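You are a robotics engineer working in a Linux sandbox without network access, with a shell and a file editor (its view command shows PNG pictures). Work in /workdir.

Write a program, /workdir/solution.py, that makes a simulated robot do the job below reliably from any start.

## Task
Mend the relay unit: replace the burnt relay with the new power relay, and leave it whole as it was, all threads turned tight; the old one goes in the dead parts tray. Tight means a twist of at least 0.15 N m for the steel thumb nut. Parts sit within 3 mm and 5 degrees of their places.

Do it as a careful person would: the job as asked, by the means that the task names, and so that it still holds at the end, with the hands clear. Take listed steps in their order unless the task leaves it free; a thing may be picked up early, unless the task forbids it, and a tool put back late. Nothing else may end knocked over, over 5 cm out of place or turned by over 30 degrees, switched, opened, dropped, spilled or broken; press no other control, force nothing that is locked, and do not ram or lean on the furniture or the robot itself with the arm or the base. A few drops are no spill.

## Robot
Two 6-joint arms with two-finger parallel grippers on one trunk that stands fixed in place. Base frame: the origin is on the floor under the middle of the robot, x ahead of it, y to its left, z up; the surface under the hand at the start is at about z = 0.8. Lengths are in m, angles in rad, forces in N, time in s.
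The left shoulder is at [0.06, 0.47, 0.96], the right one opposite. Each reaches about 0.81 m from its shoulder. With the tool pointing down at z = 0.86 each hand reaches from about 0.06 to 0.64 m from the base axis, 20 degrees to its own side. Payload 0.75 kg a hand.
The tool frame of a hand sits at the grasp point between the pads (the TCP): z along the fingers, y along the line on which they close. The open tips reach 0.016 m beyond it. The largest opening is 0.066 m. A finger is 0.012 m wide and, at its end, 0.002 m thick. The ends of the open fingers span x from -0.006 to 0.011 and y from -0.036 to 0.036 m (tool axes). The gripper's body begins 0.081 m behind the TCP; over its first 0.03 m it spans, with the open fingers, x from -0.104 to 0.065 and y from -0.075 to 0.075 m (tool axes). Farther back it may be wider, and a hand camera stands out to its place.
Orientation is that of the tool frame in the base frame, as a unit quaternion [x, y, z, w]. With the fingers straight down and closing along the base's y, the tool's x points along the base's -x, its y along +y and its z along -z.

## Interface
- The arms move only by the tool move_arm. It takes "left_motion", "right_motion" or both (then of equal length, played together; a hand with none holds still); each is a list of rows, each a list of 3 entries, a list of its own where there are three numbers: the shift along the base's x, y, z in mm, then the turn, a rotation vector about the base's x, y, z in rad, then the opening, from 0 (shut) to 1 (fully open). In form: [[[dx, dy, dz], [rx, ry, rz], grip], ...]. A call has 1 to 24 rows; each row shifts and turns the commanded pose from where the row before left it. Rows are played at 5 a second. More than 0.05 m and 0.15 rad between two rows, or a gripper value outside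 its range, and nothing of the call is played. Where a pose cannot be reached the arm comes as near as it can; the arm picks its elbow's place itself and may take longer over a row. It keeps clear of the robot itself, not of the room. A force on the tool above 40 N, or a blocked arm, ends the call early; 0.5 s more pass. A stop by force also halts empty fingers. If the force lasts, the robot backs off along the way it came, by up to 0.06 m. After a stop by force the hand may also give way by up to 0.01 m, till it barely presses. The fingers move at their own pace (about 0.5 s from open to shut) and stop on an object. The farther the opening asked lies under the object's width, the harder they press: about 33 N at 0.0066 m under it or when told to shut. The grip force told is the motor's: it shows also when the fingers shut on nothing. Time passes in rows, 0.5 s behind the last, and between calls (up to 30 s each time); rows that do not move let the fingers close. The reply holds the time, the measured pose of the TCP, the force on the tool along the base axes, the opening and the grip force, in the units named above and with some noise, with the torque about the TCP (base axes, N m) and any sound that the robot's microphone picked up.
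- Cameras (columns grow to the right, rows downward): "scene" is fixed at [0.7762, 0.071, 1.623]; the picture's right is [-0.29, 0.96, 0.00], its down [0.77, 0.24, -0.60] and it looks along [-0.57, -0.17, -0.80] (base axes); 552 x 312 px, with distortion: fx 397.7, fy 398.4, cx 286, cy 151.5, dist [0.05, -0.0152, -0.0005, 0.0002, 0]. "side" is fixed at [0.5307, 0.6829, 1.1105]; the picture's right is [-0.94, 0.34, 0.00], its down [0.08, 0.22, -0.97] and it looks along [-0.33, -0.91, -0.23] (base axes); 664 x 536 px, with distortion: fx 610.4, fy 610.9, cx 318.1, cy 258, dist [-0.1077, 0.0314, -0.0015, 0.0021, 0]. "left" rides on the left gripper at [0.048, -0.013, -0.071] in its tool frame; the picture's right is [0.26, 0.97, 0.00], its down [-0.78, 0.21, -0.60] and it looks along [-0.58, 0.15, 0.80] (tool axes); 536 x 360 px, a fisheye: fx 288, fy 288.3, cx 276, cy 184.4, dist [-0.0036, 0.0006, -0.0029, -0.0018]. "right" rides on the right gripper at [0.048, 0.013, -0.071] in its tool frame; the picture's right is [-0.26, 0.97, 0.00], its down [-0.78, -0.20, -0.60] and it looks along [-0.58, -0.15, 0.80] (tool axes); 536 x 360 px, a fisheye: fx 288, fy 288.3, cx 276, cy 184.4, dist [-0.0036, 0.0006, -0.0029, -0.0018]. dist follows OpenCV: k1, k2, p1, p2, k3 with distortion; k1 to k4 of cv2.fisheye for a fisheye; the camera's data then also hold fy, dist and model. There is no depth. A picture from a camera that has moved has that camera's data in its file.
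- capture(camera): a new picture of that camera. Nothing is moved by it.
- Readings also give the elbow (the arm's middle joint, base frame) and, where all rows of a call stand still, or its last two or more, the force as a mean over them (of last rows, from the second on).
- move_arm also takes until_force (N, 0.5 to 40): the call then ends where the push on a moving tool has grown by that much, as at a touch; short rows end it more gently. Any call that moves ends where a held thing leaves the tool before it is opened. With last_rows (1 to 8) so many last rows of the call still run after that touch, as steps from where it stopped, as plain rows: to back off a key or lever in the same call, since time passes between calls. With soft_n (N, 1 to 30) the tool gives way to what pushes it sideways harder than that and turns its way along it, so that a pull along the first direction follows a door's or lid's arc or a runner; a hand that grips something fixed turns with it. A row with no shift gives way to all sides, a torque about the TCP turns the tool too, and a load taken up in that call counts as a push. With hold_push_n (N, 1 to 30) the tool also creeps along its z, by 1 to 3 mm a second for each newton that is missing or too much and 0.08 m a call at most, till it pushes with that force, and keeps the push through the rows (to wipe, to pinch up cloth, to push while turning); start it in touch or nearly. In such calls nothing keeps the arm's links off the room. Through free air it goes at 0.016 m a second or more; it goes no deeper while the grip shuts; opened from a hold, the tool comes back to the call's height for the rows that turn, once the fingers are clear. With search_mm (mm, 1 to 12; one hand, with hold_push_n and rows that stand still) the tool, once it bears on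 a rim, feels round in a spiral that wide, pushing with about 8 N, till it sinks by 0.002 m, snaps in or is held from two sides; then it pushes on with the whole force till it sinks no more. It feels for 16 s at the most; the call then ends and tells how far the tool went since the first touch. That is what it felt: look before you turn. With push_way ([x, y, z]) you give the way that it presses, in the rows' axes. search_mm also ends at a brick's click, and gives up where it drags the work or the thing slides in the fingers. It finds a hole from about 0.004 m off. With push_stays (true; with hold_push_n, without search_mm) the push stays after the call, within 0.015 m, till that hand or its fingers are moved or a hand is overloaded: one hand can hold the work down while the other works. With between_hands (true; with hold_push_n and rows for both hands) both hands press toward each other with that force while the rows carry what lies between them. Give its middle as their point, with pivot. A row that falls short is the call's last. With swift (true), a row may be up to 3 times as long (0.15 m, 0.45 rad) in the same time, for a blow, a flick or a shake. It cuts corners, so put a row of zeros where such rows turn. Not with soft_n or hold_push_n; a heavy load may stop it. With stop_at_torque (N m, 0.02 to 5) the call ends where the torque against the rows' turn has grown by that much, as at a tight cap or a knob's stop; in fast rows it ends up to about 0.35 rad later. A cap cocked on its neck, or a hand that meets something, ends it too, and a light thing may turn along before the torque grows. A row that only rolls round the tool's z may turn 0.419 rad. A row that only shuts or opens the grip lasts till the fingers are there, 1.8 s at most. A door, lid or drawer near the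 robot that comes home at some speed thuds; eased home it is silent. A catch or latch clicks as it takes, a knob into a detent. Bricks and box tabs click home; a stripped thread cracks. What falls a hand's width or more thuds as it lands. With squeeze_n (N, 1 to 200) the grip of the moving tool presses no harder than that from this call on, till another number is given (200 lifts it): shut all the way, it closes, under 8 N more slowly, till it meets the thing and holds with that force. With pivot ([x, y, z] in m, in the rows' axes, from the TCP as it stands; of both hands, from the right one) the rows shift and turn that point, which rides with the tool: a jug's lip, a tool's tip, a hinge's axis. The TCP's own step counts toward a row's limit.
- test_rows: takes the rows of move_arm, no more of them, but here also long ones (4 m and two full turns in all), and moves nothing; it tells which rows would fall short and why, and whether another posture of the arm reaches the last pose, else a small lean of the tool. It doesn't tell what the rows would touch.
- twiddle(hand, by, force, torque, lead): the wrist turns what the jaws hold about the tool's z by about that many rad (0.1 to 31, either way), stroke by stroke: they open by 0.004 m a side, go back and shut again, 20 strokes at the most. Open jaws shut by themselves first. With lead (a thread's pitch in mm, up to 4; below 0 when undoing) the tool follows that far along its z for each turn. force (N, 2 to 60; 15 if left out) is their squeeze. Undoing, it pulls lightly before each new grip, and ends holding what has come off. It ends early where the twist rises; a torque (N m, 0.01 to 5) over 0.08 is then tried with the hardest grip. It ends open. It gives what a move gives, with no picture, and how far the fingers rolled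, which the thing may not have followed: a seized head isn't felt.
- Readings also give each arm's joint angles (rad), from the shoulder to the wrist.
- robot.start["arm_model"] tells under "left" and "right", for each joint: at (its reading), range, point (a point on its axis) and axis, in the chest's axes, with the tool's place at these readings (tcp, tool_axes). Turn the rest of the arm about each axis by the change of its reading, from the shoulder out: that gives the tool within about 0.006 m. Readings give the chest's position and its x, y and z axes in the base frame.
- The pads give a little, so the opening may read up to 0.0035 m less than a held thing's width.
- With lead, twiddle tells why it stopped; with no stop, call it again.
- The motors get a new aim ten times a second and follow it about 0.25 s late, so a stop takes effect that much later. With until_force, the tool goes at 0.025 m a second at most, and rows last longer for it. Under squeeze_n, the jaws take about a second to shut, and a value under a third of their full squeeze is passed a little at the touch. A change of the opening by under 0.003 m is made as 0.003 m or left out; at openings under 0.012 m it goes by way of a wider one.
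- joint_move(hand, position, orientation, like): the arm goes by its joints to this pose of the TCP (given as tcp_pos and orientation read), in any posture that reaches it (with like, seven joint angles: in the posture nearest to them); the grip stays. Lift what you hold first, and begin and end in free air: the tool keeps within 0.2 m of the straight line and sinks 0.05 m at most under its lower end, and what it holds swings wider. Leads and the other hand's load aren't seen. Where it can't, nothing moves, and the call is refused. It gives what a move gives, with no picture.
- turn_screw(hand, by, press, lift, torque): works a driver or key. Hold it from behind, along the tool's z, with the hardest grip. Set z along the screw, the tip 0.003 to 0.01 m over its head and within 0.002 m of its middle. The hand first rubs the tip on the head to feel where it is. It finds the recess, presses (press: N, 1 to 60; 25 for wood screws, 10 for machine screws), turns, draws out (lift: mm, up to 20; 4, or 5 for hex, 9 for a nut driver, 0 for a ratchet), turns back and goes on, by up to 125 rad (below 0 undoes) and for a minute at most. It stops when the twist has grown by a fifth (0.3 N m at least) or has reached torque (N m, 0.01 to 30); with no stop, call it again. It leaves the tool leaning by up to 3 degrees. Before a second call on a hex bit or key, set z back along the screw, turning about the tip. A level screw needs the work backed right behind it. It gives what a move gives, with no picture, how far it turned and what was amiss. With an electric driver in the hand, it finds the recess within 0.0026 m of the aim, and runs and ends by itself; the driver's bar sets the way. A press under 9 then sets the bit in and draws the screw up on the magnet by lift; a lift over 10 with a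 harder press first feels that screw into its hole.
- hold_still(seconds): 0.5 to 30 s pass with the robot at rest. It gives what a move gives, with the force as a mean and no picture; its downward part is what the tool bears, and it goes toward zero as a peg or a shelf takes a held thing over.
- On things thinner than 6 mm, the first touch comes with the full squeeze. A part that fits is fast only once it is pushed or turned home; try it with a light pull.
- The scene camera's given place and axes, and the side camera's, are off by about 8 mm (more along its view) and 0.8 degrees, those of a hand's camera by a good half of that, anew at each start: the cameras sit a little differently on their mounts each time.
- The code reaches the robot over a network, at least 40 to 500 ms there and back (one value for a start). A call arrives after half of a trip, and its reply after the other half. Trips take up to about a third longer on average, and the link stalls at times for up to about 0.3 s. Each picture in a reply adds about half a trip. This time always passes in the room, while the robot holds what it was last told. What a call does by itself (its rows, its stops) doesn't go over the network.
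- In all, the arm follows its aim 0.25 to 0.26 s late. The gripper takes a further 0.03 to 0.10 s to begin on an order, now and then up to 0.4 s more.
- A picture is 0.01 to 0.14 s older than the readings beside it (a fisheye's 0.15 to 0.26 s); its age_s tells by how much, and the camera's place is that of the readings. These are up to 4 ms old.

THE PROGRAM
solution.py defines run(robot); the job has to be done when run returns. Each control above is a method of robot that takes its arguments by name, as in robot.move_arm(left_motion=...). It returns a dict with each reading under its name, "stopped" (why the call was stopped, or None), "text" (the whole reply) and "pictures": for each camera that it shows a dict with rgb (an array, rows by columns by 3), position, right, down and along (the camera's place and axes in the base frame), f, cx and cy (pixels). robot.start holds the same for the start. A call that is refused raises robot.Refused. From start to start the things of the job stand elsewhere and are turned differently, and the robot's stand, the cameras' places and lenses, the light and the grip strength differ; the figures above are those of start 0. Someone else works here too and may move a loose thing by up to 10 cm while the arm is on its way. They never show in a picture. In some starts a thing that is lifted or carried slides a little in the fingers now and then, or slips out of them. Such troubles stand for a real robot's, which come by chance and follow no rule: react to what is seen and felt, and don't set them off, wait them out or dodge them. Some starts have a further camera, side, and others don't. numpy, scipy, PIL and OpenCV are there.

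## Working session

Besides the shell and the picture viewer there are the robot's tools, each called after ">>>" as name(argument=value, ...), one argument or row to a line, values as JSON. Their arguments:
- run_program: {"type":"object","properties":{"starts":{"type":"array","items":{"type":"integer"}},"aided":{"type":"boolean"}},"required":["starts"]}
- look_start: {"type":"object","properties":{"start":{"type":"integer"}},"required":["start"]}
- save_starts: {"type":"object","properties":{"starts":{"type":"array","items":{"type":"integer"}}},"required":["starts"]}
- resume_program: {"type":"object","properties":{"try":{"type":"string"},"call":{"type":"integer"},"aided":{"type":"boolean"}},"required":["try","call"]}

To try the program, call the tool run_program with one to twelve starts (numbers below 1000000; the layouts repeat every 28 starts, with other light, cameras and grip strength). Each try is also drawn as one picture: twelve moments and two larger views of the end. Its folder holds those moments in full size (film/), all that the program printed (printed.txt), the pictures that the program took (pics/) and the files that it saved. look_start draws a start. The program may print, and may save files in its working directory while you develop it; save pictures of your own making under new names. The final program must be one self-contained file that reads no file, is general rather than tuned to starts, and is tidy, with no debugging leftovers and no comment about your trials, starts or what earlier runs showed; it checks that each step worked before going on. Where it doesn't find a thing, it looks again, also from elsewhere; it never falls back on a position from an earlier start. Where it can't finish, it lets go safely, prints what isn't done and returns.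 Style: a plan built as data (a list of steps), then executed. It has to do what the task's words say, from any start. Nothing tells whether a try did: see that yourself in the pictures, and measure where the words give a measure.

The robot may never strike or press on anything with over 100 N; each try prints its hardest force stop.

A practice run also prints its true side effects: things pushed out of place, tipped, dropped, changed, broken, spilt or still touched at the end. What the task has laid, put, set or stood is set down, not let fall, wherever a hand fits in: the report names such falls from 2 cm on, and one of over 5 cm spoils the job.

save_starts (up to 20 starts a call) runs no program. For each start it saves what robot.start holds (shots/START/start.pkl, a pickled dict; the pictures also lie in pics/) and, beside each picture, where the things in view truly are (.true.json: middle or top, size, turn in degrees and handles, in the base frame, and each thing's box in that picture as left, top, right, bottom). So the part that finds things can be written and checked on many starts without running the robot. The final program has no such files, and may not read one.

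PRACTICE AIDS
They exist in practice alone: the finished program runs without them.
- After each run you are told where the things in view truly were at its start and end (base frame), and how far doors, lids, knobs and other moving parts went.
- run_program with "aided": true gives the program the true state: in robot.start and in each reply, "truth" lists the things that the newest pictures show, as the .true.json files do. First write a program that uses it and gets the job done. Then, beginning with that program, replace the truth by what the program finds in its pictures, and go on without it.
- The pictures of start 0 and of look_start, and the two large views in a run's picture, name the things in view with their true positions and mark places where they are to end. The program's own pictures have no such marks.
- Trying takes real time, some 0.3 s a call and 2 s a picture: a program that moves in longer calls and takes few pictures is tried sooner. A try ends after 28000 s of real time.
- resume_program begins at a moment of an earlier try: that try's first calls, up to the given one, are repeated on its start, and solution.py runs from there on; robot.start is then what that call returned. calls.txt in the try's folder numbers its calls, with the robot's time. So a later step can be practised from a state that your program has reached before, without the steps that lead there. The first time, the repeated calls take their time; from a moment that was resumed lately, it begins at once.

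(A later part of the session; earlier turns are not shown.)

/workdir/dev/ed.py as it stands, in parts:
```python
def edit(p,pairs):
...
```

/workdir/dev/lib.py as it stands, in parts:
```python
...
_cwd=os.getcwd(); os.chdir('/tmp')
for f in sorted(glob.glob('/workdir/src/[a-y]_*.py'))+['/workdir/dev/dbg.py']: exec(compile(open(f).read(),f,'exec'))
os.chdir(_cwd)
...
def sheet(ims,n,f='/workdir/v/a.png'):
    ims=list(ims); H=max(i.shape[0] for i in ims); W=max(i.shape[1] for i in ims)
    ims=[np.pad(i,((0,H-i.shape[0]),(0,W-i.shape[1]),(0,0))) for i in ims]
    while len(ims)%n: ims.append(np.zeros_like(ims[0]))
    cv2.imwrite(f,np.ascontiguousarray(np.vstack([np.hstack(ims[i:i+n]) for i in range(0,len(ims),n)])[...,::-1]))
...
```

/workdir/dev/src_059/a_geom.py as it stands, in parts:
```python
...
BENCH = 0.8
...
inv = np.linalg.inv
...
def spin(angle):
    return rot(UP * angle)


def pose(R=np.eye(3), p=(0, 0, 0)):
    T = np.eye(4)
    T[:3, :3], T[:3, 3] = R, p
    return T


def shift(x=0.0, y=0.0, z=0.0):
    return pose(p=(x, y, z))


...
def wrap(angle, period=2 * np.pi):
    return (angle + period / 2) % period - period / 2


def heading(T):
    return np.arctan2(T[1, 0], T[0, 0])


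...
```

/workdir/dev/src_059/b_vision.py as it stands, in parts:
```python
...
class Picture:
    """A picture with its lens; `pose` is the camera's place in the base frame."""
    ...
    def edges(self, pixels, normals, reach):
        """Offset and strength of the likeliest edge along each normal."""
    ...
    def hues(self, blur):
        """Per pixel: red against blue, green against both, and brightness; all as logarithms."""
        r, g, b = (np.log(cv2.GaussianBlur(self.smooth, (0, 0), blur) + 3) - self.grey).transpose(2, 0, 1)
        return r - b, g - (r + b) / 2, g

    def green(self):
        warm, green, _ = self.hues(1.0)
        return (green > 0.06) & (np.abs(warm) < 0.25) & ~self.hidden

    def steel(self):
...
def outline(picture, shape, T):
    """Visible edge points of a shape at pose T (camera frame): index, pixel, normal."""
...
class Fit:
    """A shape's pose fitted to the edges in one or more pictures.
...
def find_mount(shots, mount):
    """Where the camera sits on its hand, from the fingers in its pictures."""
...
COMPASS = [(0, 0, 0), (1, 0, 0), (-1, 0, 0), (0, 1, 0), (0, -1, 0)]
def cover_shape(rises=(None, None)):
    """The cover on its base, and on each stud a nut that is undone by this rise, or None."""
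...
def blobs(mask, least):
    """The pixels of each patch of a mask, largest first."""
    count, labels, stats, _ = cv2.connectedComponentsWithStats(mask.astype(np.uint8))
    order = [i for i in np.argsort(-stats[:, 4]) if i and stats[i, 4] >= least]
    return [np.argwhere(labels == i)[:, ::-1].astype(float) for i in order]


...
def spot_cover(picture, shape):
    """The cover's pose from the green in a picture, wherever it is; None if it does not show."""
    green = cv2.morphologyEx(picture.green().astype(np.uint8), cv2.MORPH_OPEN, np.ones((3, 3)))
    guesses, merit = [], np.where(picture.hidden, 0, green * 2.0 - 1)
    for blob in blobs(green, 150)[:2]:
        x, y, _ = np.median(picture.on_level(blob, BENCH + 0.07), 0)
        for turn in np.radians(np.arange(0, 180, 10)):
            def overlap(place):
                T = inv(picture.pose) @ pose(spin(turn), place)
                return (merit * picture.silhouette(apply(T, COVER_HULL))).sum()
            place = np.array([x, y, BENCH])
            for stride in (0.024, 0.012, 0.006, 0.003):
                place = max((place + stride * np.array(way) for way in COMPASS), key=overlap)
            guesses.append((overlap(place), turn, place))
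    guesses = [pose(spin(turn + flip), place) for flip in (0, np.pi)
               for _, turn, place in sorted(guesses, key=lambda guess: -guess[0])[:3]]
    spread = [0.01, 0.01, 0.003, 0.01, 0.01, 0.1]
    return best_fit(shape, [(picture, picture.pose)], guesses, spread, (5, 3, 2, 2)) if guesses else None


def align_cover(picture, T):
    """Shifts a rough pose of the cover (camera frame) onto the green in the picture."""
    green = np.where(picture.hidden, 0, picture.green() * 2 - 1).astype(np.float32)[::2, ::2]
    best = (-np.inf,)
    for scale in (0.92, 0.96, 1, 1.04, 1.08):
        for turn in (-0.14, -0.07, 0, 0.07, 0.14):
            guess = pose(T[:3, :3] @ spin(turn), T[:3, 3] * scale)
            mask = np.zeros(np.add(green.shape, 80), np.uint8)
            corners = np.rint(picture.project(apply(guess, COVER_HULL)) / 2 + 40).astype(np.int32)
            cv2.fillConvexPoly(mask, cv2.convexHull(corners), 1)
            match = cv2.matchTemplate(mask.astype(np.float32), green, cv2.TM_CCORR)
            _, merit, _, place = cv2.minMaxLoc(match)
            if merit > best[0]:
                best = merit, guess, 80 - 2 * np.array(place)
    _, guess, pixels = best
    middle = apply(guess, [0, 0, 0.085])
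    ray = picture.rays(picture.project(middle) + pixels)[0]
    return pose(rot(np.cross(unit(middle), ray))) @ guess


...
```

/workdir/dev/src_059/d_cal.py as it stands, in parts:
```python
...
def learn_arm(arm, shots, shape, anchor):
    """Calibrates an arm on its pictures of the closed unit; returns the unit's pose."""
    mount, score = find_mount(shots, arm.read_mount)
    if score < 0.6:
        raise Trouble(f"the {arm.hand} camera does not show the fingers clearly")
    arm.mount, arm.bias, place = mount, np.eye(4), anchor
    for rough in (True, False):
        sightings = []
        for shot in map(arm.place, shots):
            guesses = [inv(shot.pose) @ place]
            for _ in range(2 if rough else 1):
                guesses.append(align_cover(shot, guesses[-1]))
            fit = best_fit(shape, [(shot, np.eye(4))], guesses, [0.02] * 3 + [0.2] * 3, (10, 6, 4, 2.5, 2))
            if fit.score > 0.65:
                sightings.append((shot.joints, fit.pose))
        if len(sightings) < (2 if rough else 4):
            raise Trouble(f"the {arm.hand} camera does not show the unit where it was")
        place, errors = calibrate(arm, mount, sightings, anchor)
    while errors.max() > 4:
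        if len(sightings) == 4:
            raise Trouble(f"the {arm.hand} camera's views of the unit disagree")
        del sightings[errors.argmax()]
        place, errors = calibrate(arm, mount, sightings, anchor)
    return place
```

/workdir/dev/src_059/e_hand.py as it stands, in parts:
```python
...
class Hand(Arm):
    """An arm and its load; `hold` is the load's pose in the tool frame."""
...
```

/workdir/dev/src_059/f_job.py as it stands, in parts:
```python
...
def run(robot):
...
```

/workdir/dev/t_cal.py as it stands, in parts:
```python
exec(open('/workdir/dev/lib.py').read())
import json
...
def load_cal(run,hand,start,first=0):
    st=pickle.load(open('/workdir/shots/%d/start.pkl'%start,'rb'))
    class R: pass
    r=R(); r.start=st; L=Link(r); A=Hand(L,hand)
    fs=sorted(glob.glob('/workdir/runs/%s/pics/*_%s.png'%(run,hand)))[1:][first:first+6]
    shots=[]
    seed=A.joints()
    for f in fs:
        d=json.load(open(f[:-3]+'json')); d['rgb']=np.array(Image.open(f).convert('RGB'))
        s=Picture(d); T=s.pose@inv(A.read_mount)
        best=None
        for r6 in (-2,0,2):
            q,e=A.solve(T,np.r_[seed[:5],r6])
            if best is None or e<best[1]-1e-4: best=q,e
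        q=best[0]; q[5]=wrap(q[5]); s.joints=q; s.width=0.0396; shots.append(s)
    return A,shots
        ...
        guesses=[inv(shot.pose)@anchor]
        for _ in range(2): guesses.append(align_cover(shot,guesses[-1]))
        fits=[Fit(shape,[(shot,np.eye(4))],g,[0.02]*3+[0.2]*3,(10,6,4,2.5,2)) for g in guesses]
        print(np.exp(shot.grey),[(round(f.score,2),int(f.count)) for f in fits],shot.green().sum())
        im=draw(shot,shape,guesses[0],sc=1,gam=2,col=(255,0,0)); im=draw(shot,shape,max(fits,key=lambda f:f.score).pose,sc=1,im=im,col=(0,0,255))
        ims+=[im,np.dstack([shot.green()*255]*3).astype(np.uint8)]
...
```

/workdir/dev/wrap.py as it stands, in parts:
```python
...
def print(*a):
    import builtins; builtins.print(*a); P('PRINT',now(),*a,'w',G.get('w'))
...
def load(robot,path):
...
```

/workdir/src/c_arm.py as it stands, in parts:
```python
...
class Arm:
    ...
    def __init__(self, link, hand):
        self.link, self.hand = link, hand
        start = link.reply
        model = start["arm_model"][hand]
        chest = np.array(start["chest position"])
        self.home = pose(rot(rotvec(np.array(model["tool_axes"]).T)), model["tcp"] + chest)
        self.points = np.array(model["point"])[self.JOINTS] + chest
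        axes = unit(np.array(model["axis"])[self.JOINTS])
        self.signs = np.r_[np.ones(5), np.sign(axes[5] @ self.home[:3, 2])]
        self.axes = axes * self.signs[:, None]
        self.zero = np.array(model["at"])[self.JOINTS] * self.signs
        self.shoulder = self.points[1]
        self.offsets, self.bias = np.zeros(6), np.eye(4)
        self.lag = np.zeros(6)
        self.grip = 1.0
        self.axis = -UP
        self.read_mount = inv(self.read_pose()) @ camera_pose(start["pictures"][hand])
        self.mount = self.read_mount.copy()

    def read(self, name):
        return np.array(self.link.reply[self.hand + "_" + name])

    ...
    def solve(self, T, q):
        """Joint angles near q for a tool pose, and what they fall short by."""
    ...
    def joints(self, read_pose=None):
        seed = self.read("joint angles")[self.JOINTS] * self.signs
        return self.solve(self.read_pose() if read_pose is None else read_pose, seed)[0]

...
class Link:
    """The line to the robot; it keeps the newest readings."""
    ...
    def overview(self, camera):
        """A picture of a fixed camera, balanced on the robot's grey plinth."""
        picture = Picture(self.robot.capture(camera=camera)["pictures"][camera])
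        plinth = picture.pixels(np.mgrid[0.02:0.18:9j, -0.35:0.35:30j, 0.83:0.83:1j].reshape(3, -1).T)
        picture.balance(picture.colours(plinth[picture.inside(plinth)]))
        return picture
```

View /workdir/v/a.png

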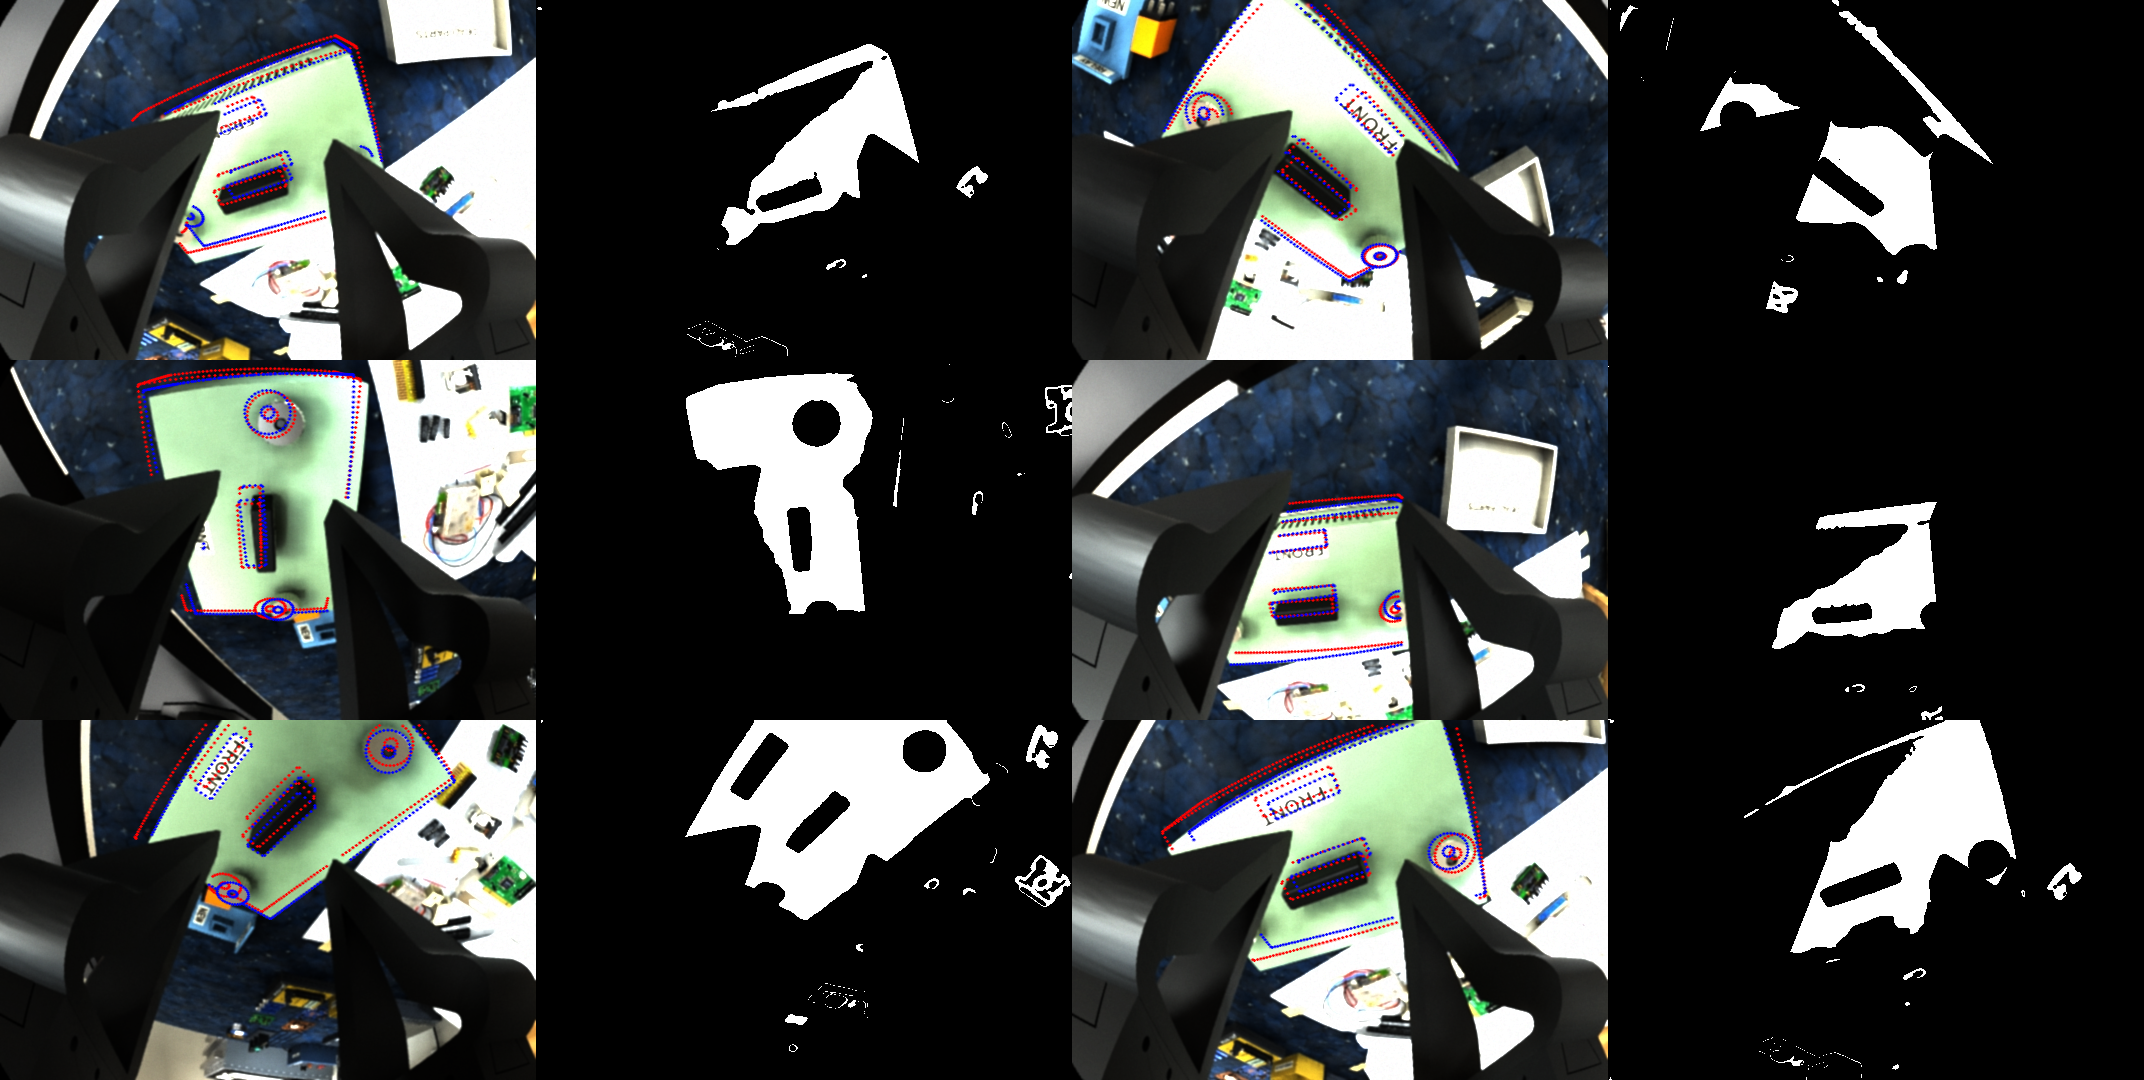

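```bash
cd /workdir; nproc; ls -d runs/*/c00.pkl | wc -l; ls -d runs/*/c00.pkl | cut -d/ -f2 | cut -d_ -f2 | sort -u | wc -l; cp -r src dev/src_061
cat > dev/t_cal2.py <<'E'
import sys,os
os.environ['OMP_NUM_THREADS']='1'; os.environ['OPENBLAS_NUM_THREADS']='1'
SRC=sys.argv[1]; GAIN=float(sys.argv[2]); STEP=int(sys.argv[3]) if len(sys.argv)>3 else 1
exec(open('/workdir/dev/lib.py').read().replace('/workdir/src/','/workdir/'+SRC+'/'))
cv2.setNumThreads(1)
import json,time
from PIL import Image
from multiprocessing import Pool
base=pickle.load(open('/workdir/shots/55/start.pkl','rb'))
def rd(f,gain=1):
    d=json.load(open(f[:-3]+'json')); d['rgb']=np.clip(np.array(Image.open(f).convert('RGB'))*gain,0,255).astype(np.uint8); return d
_c=calibrate; LOG=[]
def calibrate(arm,mount,s,anchor): LOG.append(len(s)); return _c(arm,mount,s,anchor)
def one(run):
    c=pickle.load(open(run+'/c00.pkl','rb'))
    class R: pass
    r=R(); r.start={**c['start'],'pictures':c['cams']}; L=Link(r)
    r.capture=lambda camera:{'pictures':{camera:rd(sorted(glob.glob(run+'/pics/*_scene.png'))[1],GAIN)}}
    shape=cover_shape((0,0)); fit=spot_cover(L.overview('scene'),shape); out=[run.split('/')[-1],'%.2f'%(fit.score if fit else 0)]
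    if not fit or fit.score<0.65: return out+['SCENE']
    anchor=pose(spin(heading(fit.pose)),[*fit.pose[:2,3],BENCH])
    for hand in ('right','left'):
        A=Hand(L,hand); seed=A.joints(); shots=[]
        for f in sorted(glob.glob(run+'/pics/*_%s.png'%hand))[1:7]:
            s=Picture(rd(f,GAIN)); T=s.pose@inv(A.read_mount); best=None
            for r6 in (-2,0,2):
                q,e=A.solve(T,np.r_[seed[:5],r6])
                if best is None or e<best[1]-1e-4: best=q,e
            q=best[0]; q[5]=wrap(q[5]); s.joints=q; s.width=0.0396; shots.append(s)
        LOG.clear(); t=time.process_time()
        try: anchor=learn_arm(A,shots,shape,anchor); out.append('%s %.0fs'%(LOG,time.process_time()-t))
        except Trouble as e: out.append('%s FAIL %s'%(LOG,str(e)[-25:]))
    return out+[(anchor[:2,3]*1000).round(1)]
runs={}
for f in sorted(glob.glob('/workdir/runs/0[3-9]*/c00.pkl')):
    d=os.path.dirname(f)
    if len(glob.glob(d+'/pics/*_left.png'))>=7 and len(glob.glob(d+'/pics/*_scene.png'))>=2: runs[d.split('_')[-1]]=d
with Pool(os.cpu_count()) as p:
    for o in p.imap(one,(['/workdir/runs/061_start55']+list(runs.values())[::STEP])): print(*o,flush=True)
E
time python3 dev/t_cal2.py src 1 > /tmp/cal_old.txt; cat /tmp/cal_old.txt
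```

```text
2
158
85
061_start55 0.96 [6, 6] 2s [] FAIL how the unit where it was [403.    1.6]
050_start0 0.95 [6, 6] 2s [6, 6] 2s [373.9 -78.6]
048_start10 0.96 [5, 6] 3s [6, 6] 3s [447.3 -17.2]
050_start15 0.95 [6, 6] 3s [6, 6] 3s [ 318.3 -112.5]
050_start17 0.94 [5, 6] 3s [6, 6] 3s [436.9 -20.4]
050_start4 0.96 [4, 6] 3s [6, 6, 5] 3s [ 493.3 -135. ]
047_start11 0.94 [6, 6] 3s [6, 6] 2s [398.4   1.4]
050_start25 0.92 [6, 6] 3s [6, 6] 2s [466.1 -52.2]
052_start3 0.96 [6, 6] 3s [6, 6] 2s [335.1 -63. ]
050_start7 0.96 [6, 6] 3s [6, 6] 3s [334.9 -71.3]
052_start1 0.91 [5, 6] 3s [6, 6] 2s [416.9 -80.1]
050_start12 0.94 [6, 6] 3s [6, 6, 5] 3s [366.4 -58.4]
048_start13 0.94 [6, 6] 3s [6, 6, 5] 3s [378.7 -92.5]
043_start2 0.95 [5, 6] 2s [6, 6] 3s [ 404.2 -112.6]
045_start20 0.95 [5, 6] 3s [6, 6] 3s [373.8 -78.4]
054_start22 0.92 [6, 6] 3s [6, 6] 3s [443.9 -65.9]
052_start27 0.96 [4, 6] 3s [6, 6, 5] 3s [398.5  -3.6]
048_start5 0.94 [6, 6] 3s [3, 6] 3s [311.  -15.8]
043_start8 0.97 [6, 6] 3s [5, 6] 3s [409.1 -87.1]
050_start14 0.95 [4, 6, 5] 3s [6, 6] 3s [394.4 -75.2]
050_start16 0.94 [5, 6] 3s [6, 6] 3s [339.2 -76.1]
045_start18 0.96 [6, 6] 3s [6, 6, 5] 3s [ 334.9 -133.1]
054_start19 0.92 [6, 6] 3s [6, 6] 3s [ 457.9 -111.7]
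050_start23 0.90 [6, 6] 3s [6, 6] 3s [333.1 -79.4]
048_start9 0.88 [6, 6] 3s [6, 6] 3s [ 337.1 -198.9]
048_start24 0.98 [6, 6] 3s [6, 6] 3s [349.  -56.5]
047_start26 0.94 [6, 6] 3s [6, 6] 3s [ 385.8 -134.5]
050_start6 0.96 [6, 6] 3s [4, 6, 5, 4] 3s [ 469.1 -156.8]
051_start112 0.92 [6, 6] 3s [6, 6] 3s [373.4 -78.2]
051_start113 0.92 [2, 6] 3s [6, 6] 3s [417.5 -79.4]
051_start114 0.98 [6, 6] 3s [6, 6] 3s [ 404.8 -112.7]
051_start115 0.95 [6, 6] 3s [6, 6] 3s [334.7 -63.6]
051_start116 0.96 [6, 6] 3s [6, 6, 5] 3s [ 493.  -135.5]
051_start117 0.95 [3, 6] 3s [2, 6, 5] 3s [309.2 -15.4]
051_start118 0.91 [6, 6] 3s [5, 6] 3s [ 469.6 -157.1]
051_start119 0.96 [6, 6] 3s [6, 6] 3s [334.1 -70.8]
051_start120 0.93 [6, 6] 3s [5, 6] 3s [410.5 -87. ]
051_start121 0.98 [6, 6] 3s [6, 6] 3s [ 336.8 -198.7]
051_start122 0.97 [6, 6] 3s [6, 6] 3s [446.  -16.1]
052_start123 0.96 [6, 6] 3s [6, 6] 3s [399.4   1. ]
053_start124 0.91 [5, 6] 3s [6, 6] 3s [367.4 -58.1]
058_start125 0.92 [6, 6] 3s [6, 6] 3s [377.9 -93. ]
053_start126 0.96 [6, 6] 3s [6, 6] 3s [393.3 -74.6]
053_start127 0.94 [6, 6] 3s [6, 6, 5] 3s [ 319.2 -113.3]
053_start128 0.97 [4, 6, 5] 2s [6, 6] 3s [340.6 -75.5]
053_start129 0.90 [6, 6] 2s [6, 6] 3s [436.6 -19.5]
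053_start130 0.95 [6, 6] 3s [6, 6] 3s [ 333.5 -133. ]
053_start131 0.96 [6, 6] 3s [6, 6] 3s [ 457.5 -112.3]
053_start132 0.96 [6, 6, 5] 3s [6, 6] 3s [373.7 -78.4]
054_start133 0.94 [6, 6] 3s [6, 6] 3s [436.8 -78.9]
053_start134 0.93 [6, 6] 3s [6, 6] 3s [444.3 -65.2]
053_start135 0.91 [5, 6] 3s [6, 6] 3s [332.6 -79.4]
054_start21 0.96 [4, 6] 3s [6, 6] 3s [436.9 -78.7]
055_start136 0.90 [6, 6] 3s [4, 6, 5] 3s [349.  -55.8]
055_start137 0.96 [6, 6] 3s [6, 6] 3s [465.3 -52.3]
055_start138 0.92 [6, 6] 3s [6, 6, 5] 3s [ 384.7 -133.7]
055_start140 0.96 [5, 6] 3s [6, 6] 3s [373.3 -78.5]
055_start141 0.94 [6, 6] 3s [6, 6, 5] 3s [417.  -79.8]
055_start142 0.97 [5, 6] 3s [6, 6] 3s [ 404.4 -113.2]
055_start143 0.96 [6, 6] 3s [6, 6] 3s [335.7 -64.1]
055_start144 0.95 [6, 6] 3s [5, 6, 5] 3s [ 493.2 -135.6]
055_start145 0.82 [5, 6] 3s [2, 6, 5] 3s [309.4 -15.3]
055_start146 0.96 [6, 6] 3s [4, 6] 3s [ 469.5 -157.2]
055_start147 0.95 [6, 6] 3s [6, 6] 3s [334.9 -71.3]
055_start149 0.91 [5, 6] 3s [6, 6] 3s [ 337.6 -199.8]
058_start209 0.90 [6, 6] 3s [6, 6] 3s [378.8 -93.1]
058_start153 0.95 [6, 6] 3s [6, 6] 3s [377.8 -92.6]
058_start202 0.96 [6, 6] 3s [3, 6] 3s [ 469.2 -157. ]
058_start203 0.94 [4, 6, 5] 3s [6, 6] 3s [333.5 -71.3]
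058_start41 0.90 [5, 6] 3s [6, 6] 3s [379.  -92.9]
058_start57 0.95 [6, 6] 3s [6, 6, 5, 4] 3s [416.6 -79. ]
058_start60 0.90 [6, 6] 3s [4, 5] 3s [ 493.7 -135. ]
058_start63 0.94 [6, 6] 3s [6, 6] 3s [334.6 -70.7]
058_start64 0.97 [6, 6] 3s [4, 6] 3s [409.7 -87. ]
058_start69 0.93 [6, 6] 3s [6, 6] 3s [378.8 -93.1]
058_start97 0.96 [3, 6] 3s [6, 6] 3s [378.4 -92.7]
061_start111 0.97 [6, 6] 3s [6, 6] 3s [397.3  -3. ]
061_start139 0.95 [6, 6] 3s [6, 6] 3s [398.7  -3. ]
061_start215 0.97 [6, 6] 3s [6, 6] 3s [ 458.  -112.6]
061_start216 0.96 [6, 6] 3s [6, 6] 3s [373.6 -77.5]
061_start217 0.97 [5, 6] 3s [6, 6] 3s [438.  -78.1]
061_start218 0.96 [5, 6] 3s [6, 6] 2s [444.4 -65.6]
061_start221 0.95 [5, 6] 3s [6, 6] 2s [465.4 -51.8]
061_start223 0.98 [6, 6] 2s [6, 6] 2s [397.6  -2.9]
061_start55 0.96 [6, 6] 2s [] FAIL how the unit where it was [403.    1.6]
061_start83 0.96 [6, 6] 2s [5, 6, 5] 3s [397.   -2.1]
real	4m14.193s
user	8m12.758s
sys	0m4.257s
```

```bash
cd /workdir; grep -n "green()" src/*.py; python3 - <<'E'
exec(open('dev/ed.py').read())
edit('src/b_vision.py',[
('''    def green(self):
        warm, green, _ = self.hues(1.0)
        return (green > 0.06) & (np.abs(warm) < 0.25) & ~self.hidden
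''','''    def greenness(self):
        """Per pixel: 1 for the cover's green, -1 for another colour; glare tells little and a mask nothing."""
        warm, green, _ = self.hues(1.0)
        other = np.where(self.smooth[..., 1] > 225, -0.15, -1)
        return np.where((green > 0.06) & (np.abs(warm) < 0.25), 1, other).astype(np.float32) * ~self.hidden
'''),
('''    green = cv2.morphologyEx(picture.green().astype(np.uint8), cv2.MORPH_OPEN, np.ones((3, 3)))
    guesses, merit = [], np.where(picture.hidden, 0, green * 2.0 - 1)
    for blob in blobs(green, 150)[:2]:
''','''    guesses, merit = [], cv2.morphologyEx(picture.greenness(), cv2.MORPH_OPEN, np.ones((3, 3)))
    for blob in blobs(merit > 0, 150)[:2]:
'''),
('''    green = np.where(picture.hidden, 0, picture.green() * 2 - 1).astype(np.float32)[::2, ::2]
    best = (-np.inf,)
''','''    green, best = picture.greenness()[::2, ::2], (-np.inf,)
'''),
])
edit('src/d_cal.py',[
('''    for rough in (True, False):
''','''    for needed in (1, 2, 4):
'''),
('''            for _ in range(2 if rough else 1):
                guesses.append(align_cover(shot, guesses[-1]))
''','''            for _ in range(2):
                guesses.append(align_cover(shot, guesses[-1]))
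            guesses += [shift(*way) @ guesses[0] for way in np.multiply(COMPASS[1:], 0.006)]
'''),
('''        if len(sightings) < (2 if rough else 4):
''','''        if len(sightings) < needed:
'''),
])
E
time python3 dev/t_cal2.py src 1 > /tmp/cal_new.txt; cat /tmp/cal_new.txt
```

```text
src/b_vision.py:421:    green = cv2.morphologyEx(picture.green().astype(np.uint8), cv2.MORPH_OPEN, np.ones((3, 3)))
src/b_vision.py:441:    green = np.where(picture.hidden, 0, picture.green() * 2 - 1).astype(np.float32)[::2, ::2]
Still running in the background as job /tmp/bash_jobs.1000/95dd52eadc81 (pid 16617).
```

```bash
cd /workdir; cat /tmp/cal_new.txt | cut -c5-
```

```text
start55 0.96 [6, 6, 6] 6s [2, 3] FAIL how the unit where it was [402.9   1.6]
start0 0.95 [6, 6, 6] 6s [6, 6, 6] 6s [374.2 -78.5]
start10 0.96 [5, 6, 6] 6s [6, 6, 6] 6s [447.3 -17.2]
start15 0.95 [6, 6, 6] 6s [6, 6, 6] 6s [ 318.3 -112.5]
start17 0.94 [6, 6, 6] 6s [6, 6, 6] 6s [436.9 -20.4]
start4 0.96 [5, 6, 6] 6s [6, 6, 6] 6s [ 493.5 -134.8]
start11 0.94 [6, 6, 6] 6s [6, 6, 6] 6s [398.4   1.4]
start25 0.92 [6, 6, 6] 6s [6, 6, 6] 6s [464.9 -52. ]
start3 0.96 [6, 6, 6] 6s [6, 6, 6] 6s [335.1 -63. ]
start7 0.96 [6, 6, 6] 6s [6, 6, 6, 5] 6s [334.5 -71.4]
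start1 0.91 [5, 6, 6] 6s [6, 6, 6] 6s [416.9 -80.1]
start12 0.94 [6, 6, 6] 6s [6, 6, 6] 6s [366.5 -58.3]
start13 0.94 [6, 6, 6] 7s [6, 6, 6] 6s [378.9 -92.4]
start2 0.95 [6, 6, 6] 6s [6, 6, 6] 6s [ 404.2 -112.5]
start20 0.95 [5, 6, 6] 6s [6, 6, 6] 6s [373.8 -78.4]
start22 0.92 [6, 6, 6] 6s [6, 6, 6] 6s [444.  -65.9]
start27 0.96 [4, 6, 6] 6s [6, 6, 6, 5] 6s [398.5  -3.6]
start5 0.94 [6, 6, 6] 6s [5, 6, 6] 6s [311.  -15.8]
start8 0.97 [6, 6, 6] 6s [5, 6, 6] 6s [409.  -87.2]
start14 0.95 [4, 6, 6, 5] 6s [6, 6, 6] 6s [394.3 -75.7]
start16 0.94 [5, 6, 6] 6s [6, 6, 6] 6s [339.1 -76. ]
start18 0.96 [6, 6, 6] 6s [6, 6, 6, 5] 6s [ 334.9 -133.1]
start19 0.92 [6, 6, 6] 6s [6, 6, 6] 6s [ 457.9 -111.7]
start23 0.90 [6, 6, 6] 6s [6, 6, 6] 6s [333.1 -79.4]
start9 0.88 [6, 6, 6] 7s [6, 6, 6] 6s [ 337.5 -198.9]
start24 0.98 [6, 6, 6] 6s [6, 6, 6] 6s [349.  -56.6]
start26 0.94 [6, 6, 6] 6s [6, 6, 6] 6s [ 385.8 -134.5]
start6 0.96 [6, 6, 6] 6s [5, 6, 6, 5, 4] 7s [ 467.4 -157.7]
start112 0.92 [6, 6, 6] 6s [6, 6, 6] 6s [373.4 -78.2]
start113 0.92 [2, 6, 6] 6s [6, 6, 6] 6s [417.4 -79.3]
start114 0.98 [6, 6, 6] 6s [6, 6, 6] 6s [ 404.7 -112.7]
start115 0.95 [6, 6, 6] 6s [6, 6, 6] 6s [334.7 -63.5]
start116 0.96 [6, 6, 6] 6s [6, 6, 6] 6s [ 493.3 -135.4]
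start117 0.95 [3, 6, 6] 6s [5, 6, 6, 5] 6s [309.2 -15.4]
start118 0.91 [6, 6, 6] 6s [5, 6, 6] 6s [ 468.5 -157.7]
start119 0.96 [6, 6, 6] 6s [6, 6, 6] 6s [334.1 -70.8]
start120 0.93 [6, 6, 6] 6s [5, 6, 6] 6s [410.5 -87.1]
start121 0.98 [6, 6, 6] 6s [6, 6, 6] 6s [ 336.8 -198.7]
start122 0.97 [6, 6, 6] 6s [6, 6, 6] 7s [446.6 -16.5]
start123 0.96 [6, 6, 6] 6s [6, 6, 6] 7s [399.4   1. ]
start124 0.91 [5, 6, 6] 7s [6, 6, 6] 6s [367.3 -58.2]
start125 0.92 [6, 6, 6] 7s [6, 6, 6] 7s [377.9 -93. ]
start126 0.96 [6, 6, 6] 7s [6, 6, 6] 7s [393.2 -74.6]
start127 0.94 [6, 6, 6] 7s [6, 6, 6, 5] 7s [ 319.4 -113.4]
start128 0.97 [4, 6, 6] 7s [6, 6, 6] 7s [340.6 -75.5]
start129 0.90 [6, 6, 6] 7s [6, 6, 6] 7s [436.6 -19.5]
start130 0.95 [6, 6, 6] 7s [6, 6, 6] 6s [ 333.5 -133. ]
start131 0.96 [6, 6, 6] 6s [6, 6, 6] 6s [ 457.5 -112.3]
start132 0.96 [6, 6, 6, 5] 7s [6, 6, 6] 7s [373.7 -78.4]
start133 0.94 [6, 6, 6] 6s [6, 6, 6] 7s [436.8 -78.9]
start134 0.93 [6, 6, 6] 7s [6, 6, 6] 7s [444.4 -65.3]
start135 0.91 [5, 6, 6] 7s [6, 6, 6] 7s [332.6 -79.4]
start21 0.96 [5, 6, 6] 7s [6, 6, 6] 7s [436.9 -78.7]
start136 0.90 [6, 6, 6] 7s [4, 6, 6, 5] 7s [349.  -55.8]
start137 0.96 [6, 6, 6] 7s [6, 6, 6] 7s [464.7 -52.4]
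start138 0.92 [6, 6, 6] 7s [6, 6, 6, 5] 7s [ 384.7 -133.7]
start140 0.96 [6, 6, 6] 7s [6, 6, 6] 7s [373.4 -78.4]
start141 0.94 [6, 6, 6] 7s [6, 6, 6] 7s [416.8 -80. ]
start142 0.97 [5, 6, 6] 7s [6, 6, 6] 7s [ 404.5 -113.2]
start143 0.96 [6, 6, 6] 7s [6, 6, 6] 7s [335.6 -64.1]
start144 0.95 [6, 6, 6] 7s [5, 6, 6] 7s [ 493.6 -135.2]
start145 0.82 [5, 6, 6] 7s [5, 6, 6, 5] 7s [309.4 -15.3]
start146 0.96 [6, 6, 6] 6s [4, 6, 6] 6s [ 468.6 -158.1]
start147 0.95 [6, 6, 6] 6s [6, 6, 6] 6s [334.9 -71.3]
start149 0.91 [5, 6, 6] 6s [6, 6, 6] 6s [ 337.6 -199.8]
start209 0.90 [6, 6, 6] 6s [6, 6, 6] 6s [378.8 -93.1]
start153 0.95 [6, 6, 6] 6s [6, 6, 6] 6s [377.8 -92.6]
start202 0.96 [6, 6, 6] 5s [3, 6, 6] 6s [ 467.6 -158.6]
start203 0.94 [4, 6, 6, 5] 6s [6, 6, 6] 6s [333.5 -71.3]
start41 0.90 [5, 6, 6] 6s [6, 6, 6] 6s [378.9 -92.9]
start57 0.95 [6, 6, 6] 7s [6, 6, 6, 5] 7s [416.4 -78.8]
start60 0.90 [6, 6, 6] 7s [4, 5, 5] 7s [ 492.3 -136.1]
start63 0.94 [6, 6, 6] 7s [6, 6, 6] 7s [334.6 -70.7]
start64 0.97 [6, 6, 6] 7s [4, 6, 6] 7s [409.7 -87.1]
start69 0.93 [6, 6, 6] 7s [6, 6, 6] 7s [378.6 -93.1]
start97 0.96 [4, 6, 6] 7s [6, 6, 6] 7s [378.4 -92.7]
start111 0.97 [6, 6, 6] 7s [6, 6, 6] 7s [397.3  -3. ]
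start139 0.95 [6, 6, 6] 6s [6, 6, 6] 7s [398.7  -3. ]
start215 0.97 [6, 6, 6] 7s [6, 6, 6] 7s [ 458.  -112.6]
start216 0.96 [6, 6, 6] 7s [6, 6, 6] 7s [373.7 -77.3]
start217 0.97 [5, 6, 6] 7s [6, 6, 6] 7s [438. -78.]
start218 0.96 [5, 6, 6] 7s [6, 6, 6] 7s [444.3 -65.6]
start221 0.95 [5, 6, 6] 7s [6, 6, 6] 7s [465.3 -51.8]
start223 0.98 [6, 6, 6] 7s [6, 6, 6] 7s [397.8  -2.8]
start55 0.96 [6, 6, 6] 7s [2, 3] FAIL how the unit where it was [402.9   1.6]
start83 0.96 [6, 6, 6] 7s [6, 6, 6, 5, 4] 7s [396.7  -1.8]
```

```bash
cd /workdir; cat > /tmp/t2.py <<'E'
__name__='x'
exec(open('/workdir/dev/t_cal.py').read())
A,shots=load_cal('061_start55','left',55)
anchor=pose(spin(np.radians(-108.4)),[0.4027,0.0015,0.8]); shape=cover_shape((0,0))
mount,score=find_mount(shots,A.read_mount); A.mount=mount; place=anchor
for it in range(3):
    S=[]; ims=[]
    for shot in map(A.place,shots):
        guesses=[inv(shot.pose)@place]
        for _ in range(2): guesses.append(align_cover(shot,guesses[-1]))
        guesses += [shift(*way) @ guesses[0] for way in np.multiply(COMPASS[1:], 0.006)]
        fits=[Fit(shape,[(shot,np.eye(4))],g,[0.02]*3+[0.2]*3,(10,6,4,2.5,2)) for g in guesses]
        print([(float(round(f.score,2)),int(f.count)) for f in fits])
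        f=max(fits,key=lambda f:f.score)
        if f.score>0.5: S.append((shot.joints,f.pose))
        im=cv2.resize((255*(shot.rgb/255.)**2).astype(np.uint8),None,fx=1.3,fy=1.3)
        i,px,n=outline(shot,shape,f.pose); off,st=shot.edges(px,n,2)
        for u,o,s in zip(px,off,st): cv2.circle(im,tuple(np.round(((u+0.5)*1.3-0.5)*16).astype(int).tolist()),18,(0,0,255) if abs(o)<1 and s>5.6 else (255,0,0),-1,cv2.LINE_AA,4)
        ims.append(im)
    place,err=calibrate(A,mount,S,anchor); print(np.degrees(A.offsets),err)
sheet(ims,3)
E
python3 /tmp/t2.py
```

```text
[(0.43, 121), (0.45, 144), (0.45, 144), (0.42, 123), (0.31, 90), (0.54, 149), (0.31, 92)]
[(0.47, 159), (0.43, 141), (0.43, 141), (0.33, 107), (0.51, 164), (0.46, 146), (0.38, 135)]
[(0.35, 128), (0.37, 138), (0.37, 138), (0.57, 214), (0.41, 150), (0.36, 131), (0.2, 74)]
[(0.47, 113), (0.45, 122), (0.48, 143), (0.42, 98), (0.45, 111), (0.61, 142), (0.24, 58)]
[(0.35, 109), (0.79, 239), (0.79, 239), (0.46, 132), (0.27, 79), (0.79, 239), (0.17, 49)]
[(0.29, 81), (0.72, 250), (0.72, 250), (0.45, 159), (0.17, 56), (0.72, 250), (0.18, 60)]
[-0.02 -0.04  0.07  1.06  1.54  2.93] [9.26 1.58 5.14 9.33 1.74 1.16]
[(0.6, 166), (0.45, 141), (0.45, 141), (0.6, 165), (0.53, 138), (0.57, 153), (0.46, 135)]
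[(0.52, 166), (0.49, 161), (0.49, 161), (0.39, 125), (0.43, 137), (0.46, 143), (0.43, 148)]
[(0.81, 302), (0.81, 302), (0.81, 302), (0.68, 257), (0.57, 212), (0.38, 143), (0.61, 228)]
[(0.62, 143), (0.42, 118), (0.38, 118), (0.53, 123), (0.5, 123), (0.53, 131), (0.49, 117)]
[(0.78, 235), (0.78, 235), (0.78, 235), (0.72, 218), (0.34, 103), (0.38, 114), (0.51, 153)]
[(0.72, 248), (0.72, 248), (0.72, 248), (0.53, 188), (0.55, 185), (0.61, 205), (0.46, 131)]
[-0.12 -0.    0.16  1.24  1.25  3.31] [9.56 0.83 1.4  8.54 2.24 0.93]
[(0.59, 164), (0.44, 140), (0.59, 163), (0.6, 165), (0.53, 138), (0.41, 108), (0.44, 129)]
[(0.52, 167), (0.5, 164), (0.5, 164), (0.41, 130), (0.42, 135), (0.47, 147), (0.43, 149)]
[(0.81, 303), (0.81, 303), (0.81, 303), (0.41, 153), (0.59, 221), (0.38, 144), (0.61, 228)]
[(0.63, 144), (0.4, 106), (0.49, 145), (0.54, 125), (0.51, 124), (0.54, 134), (0.49, 117)]
[(0.78, 236), (0.78, 235), (0.78, 235), (0.72, 219), (0.36, 107), (0.35, 107), (0.51, 154)]
[(0.72, 249), (0.72, 249), (0.72, 249), (0.52, 181), (0.55, 185), (0.57, 188), (0.52, 186)]
[-0.13 -0.    0.16  1.24  1.22  3.47] [9.43 0.91 1.4  8.55 2.03 0.87]
```

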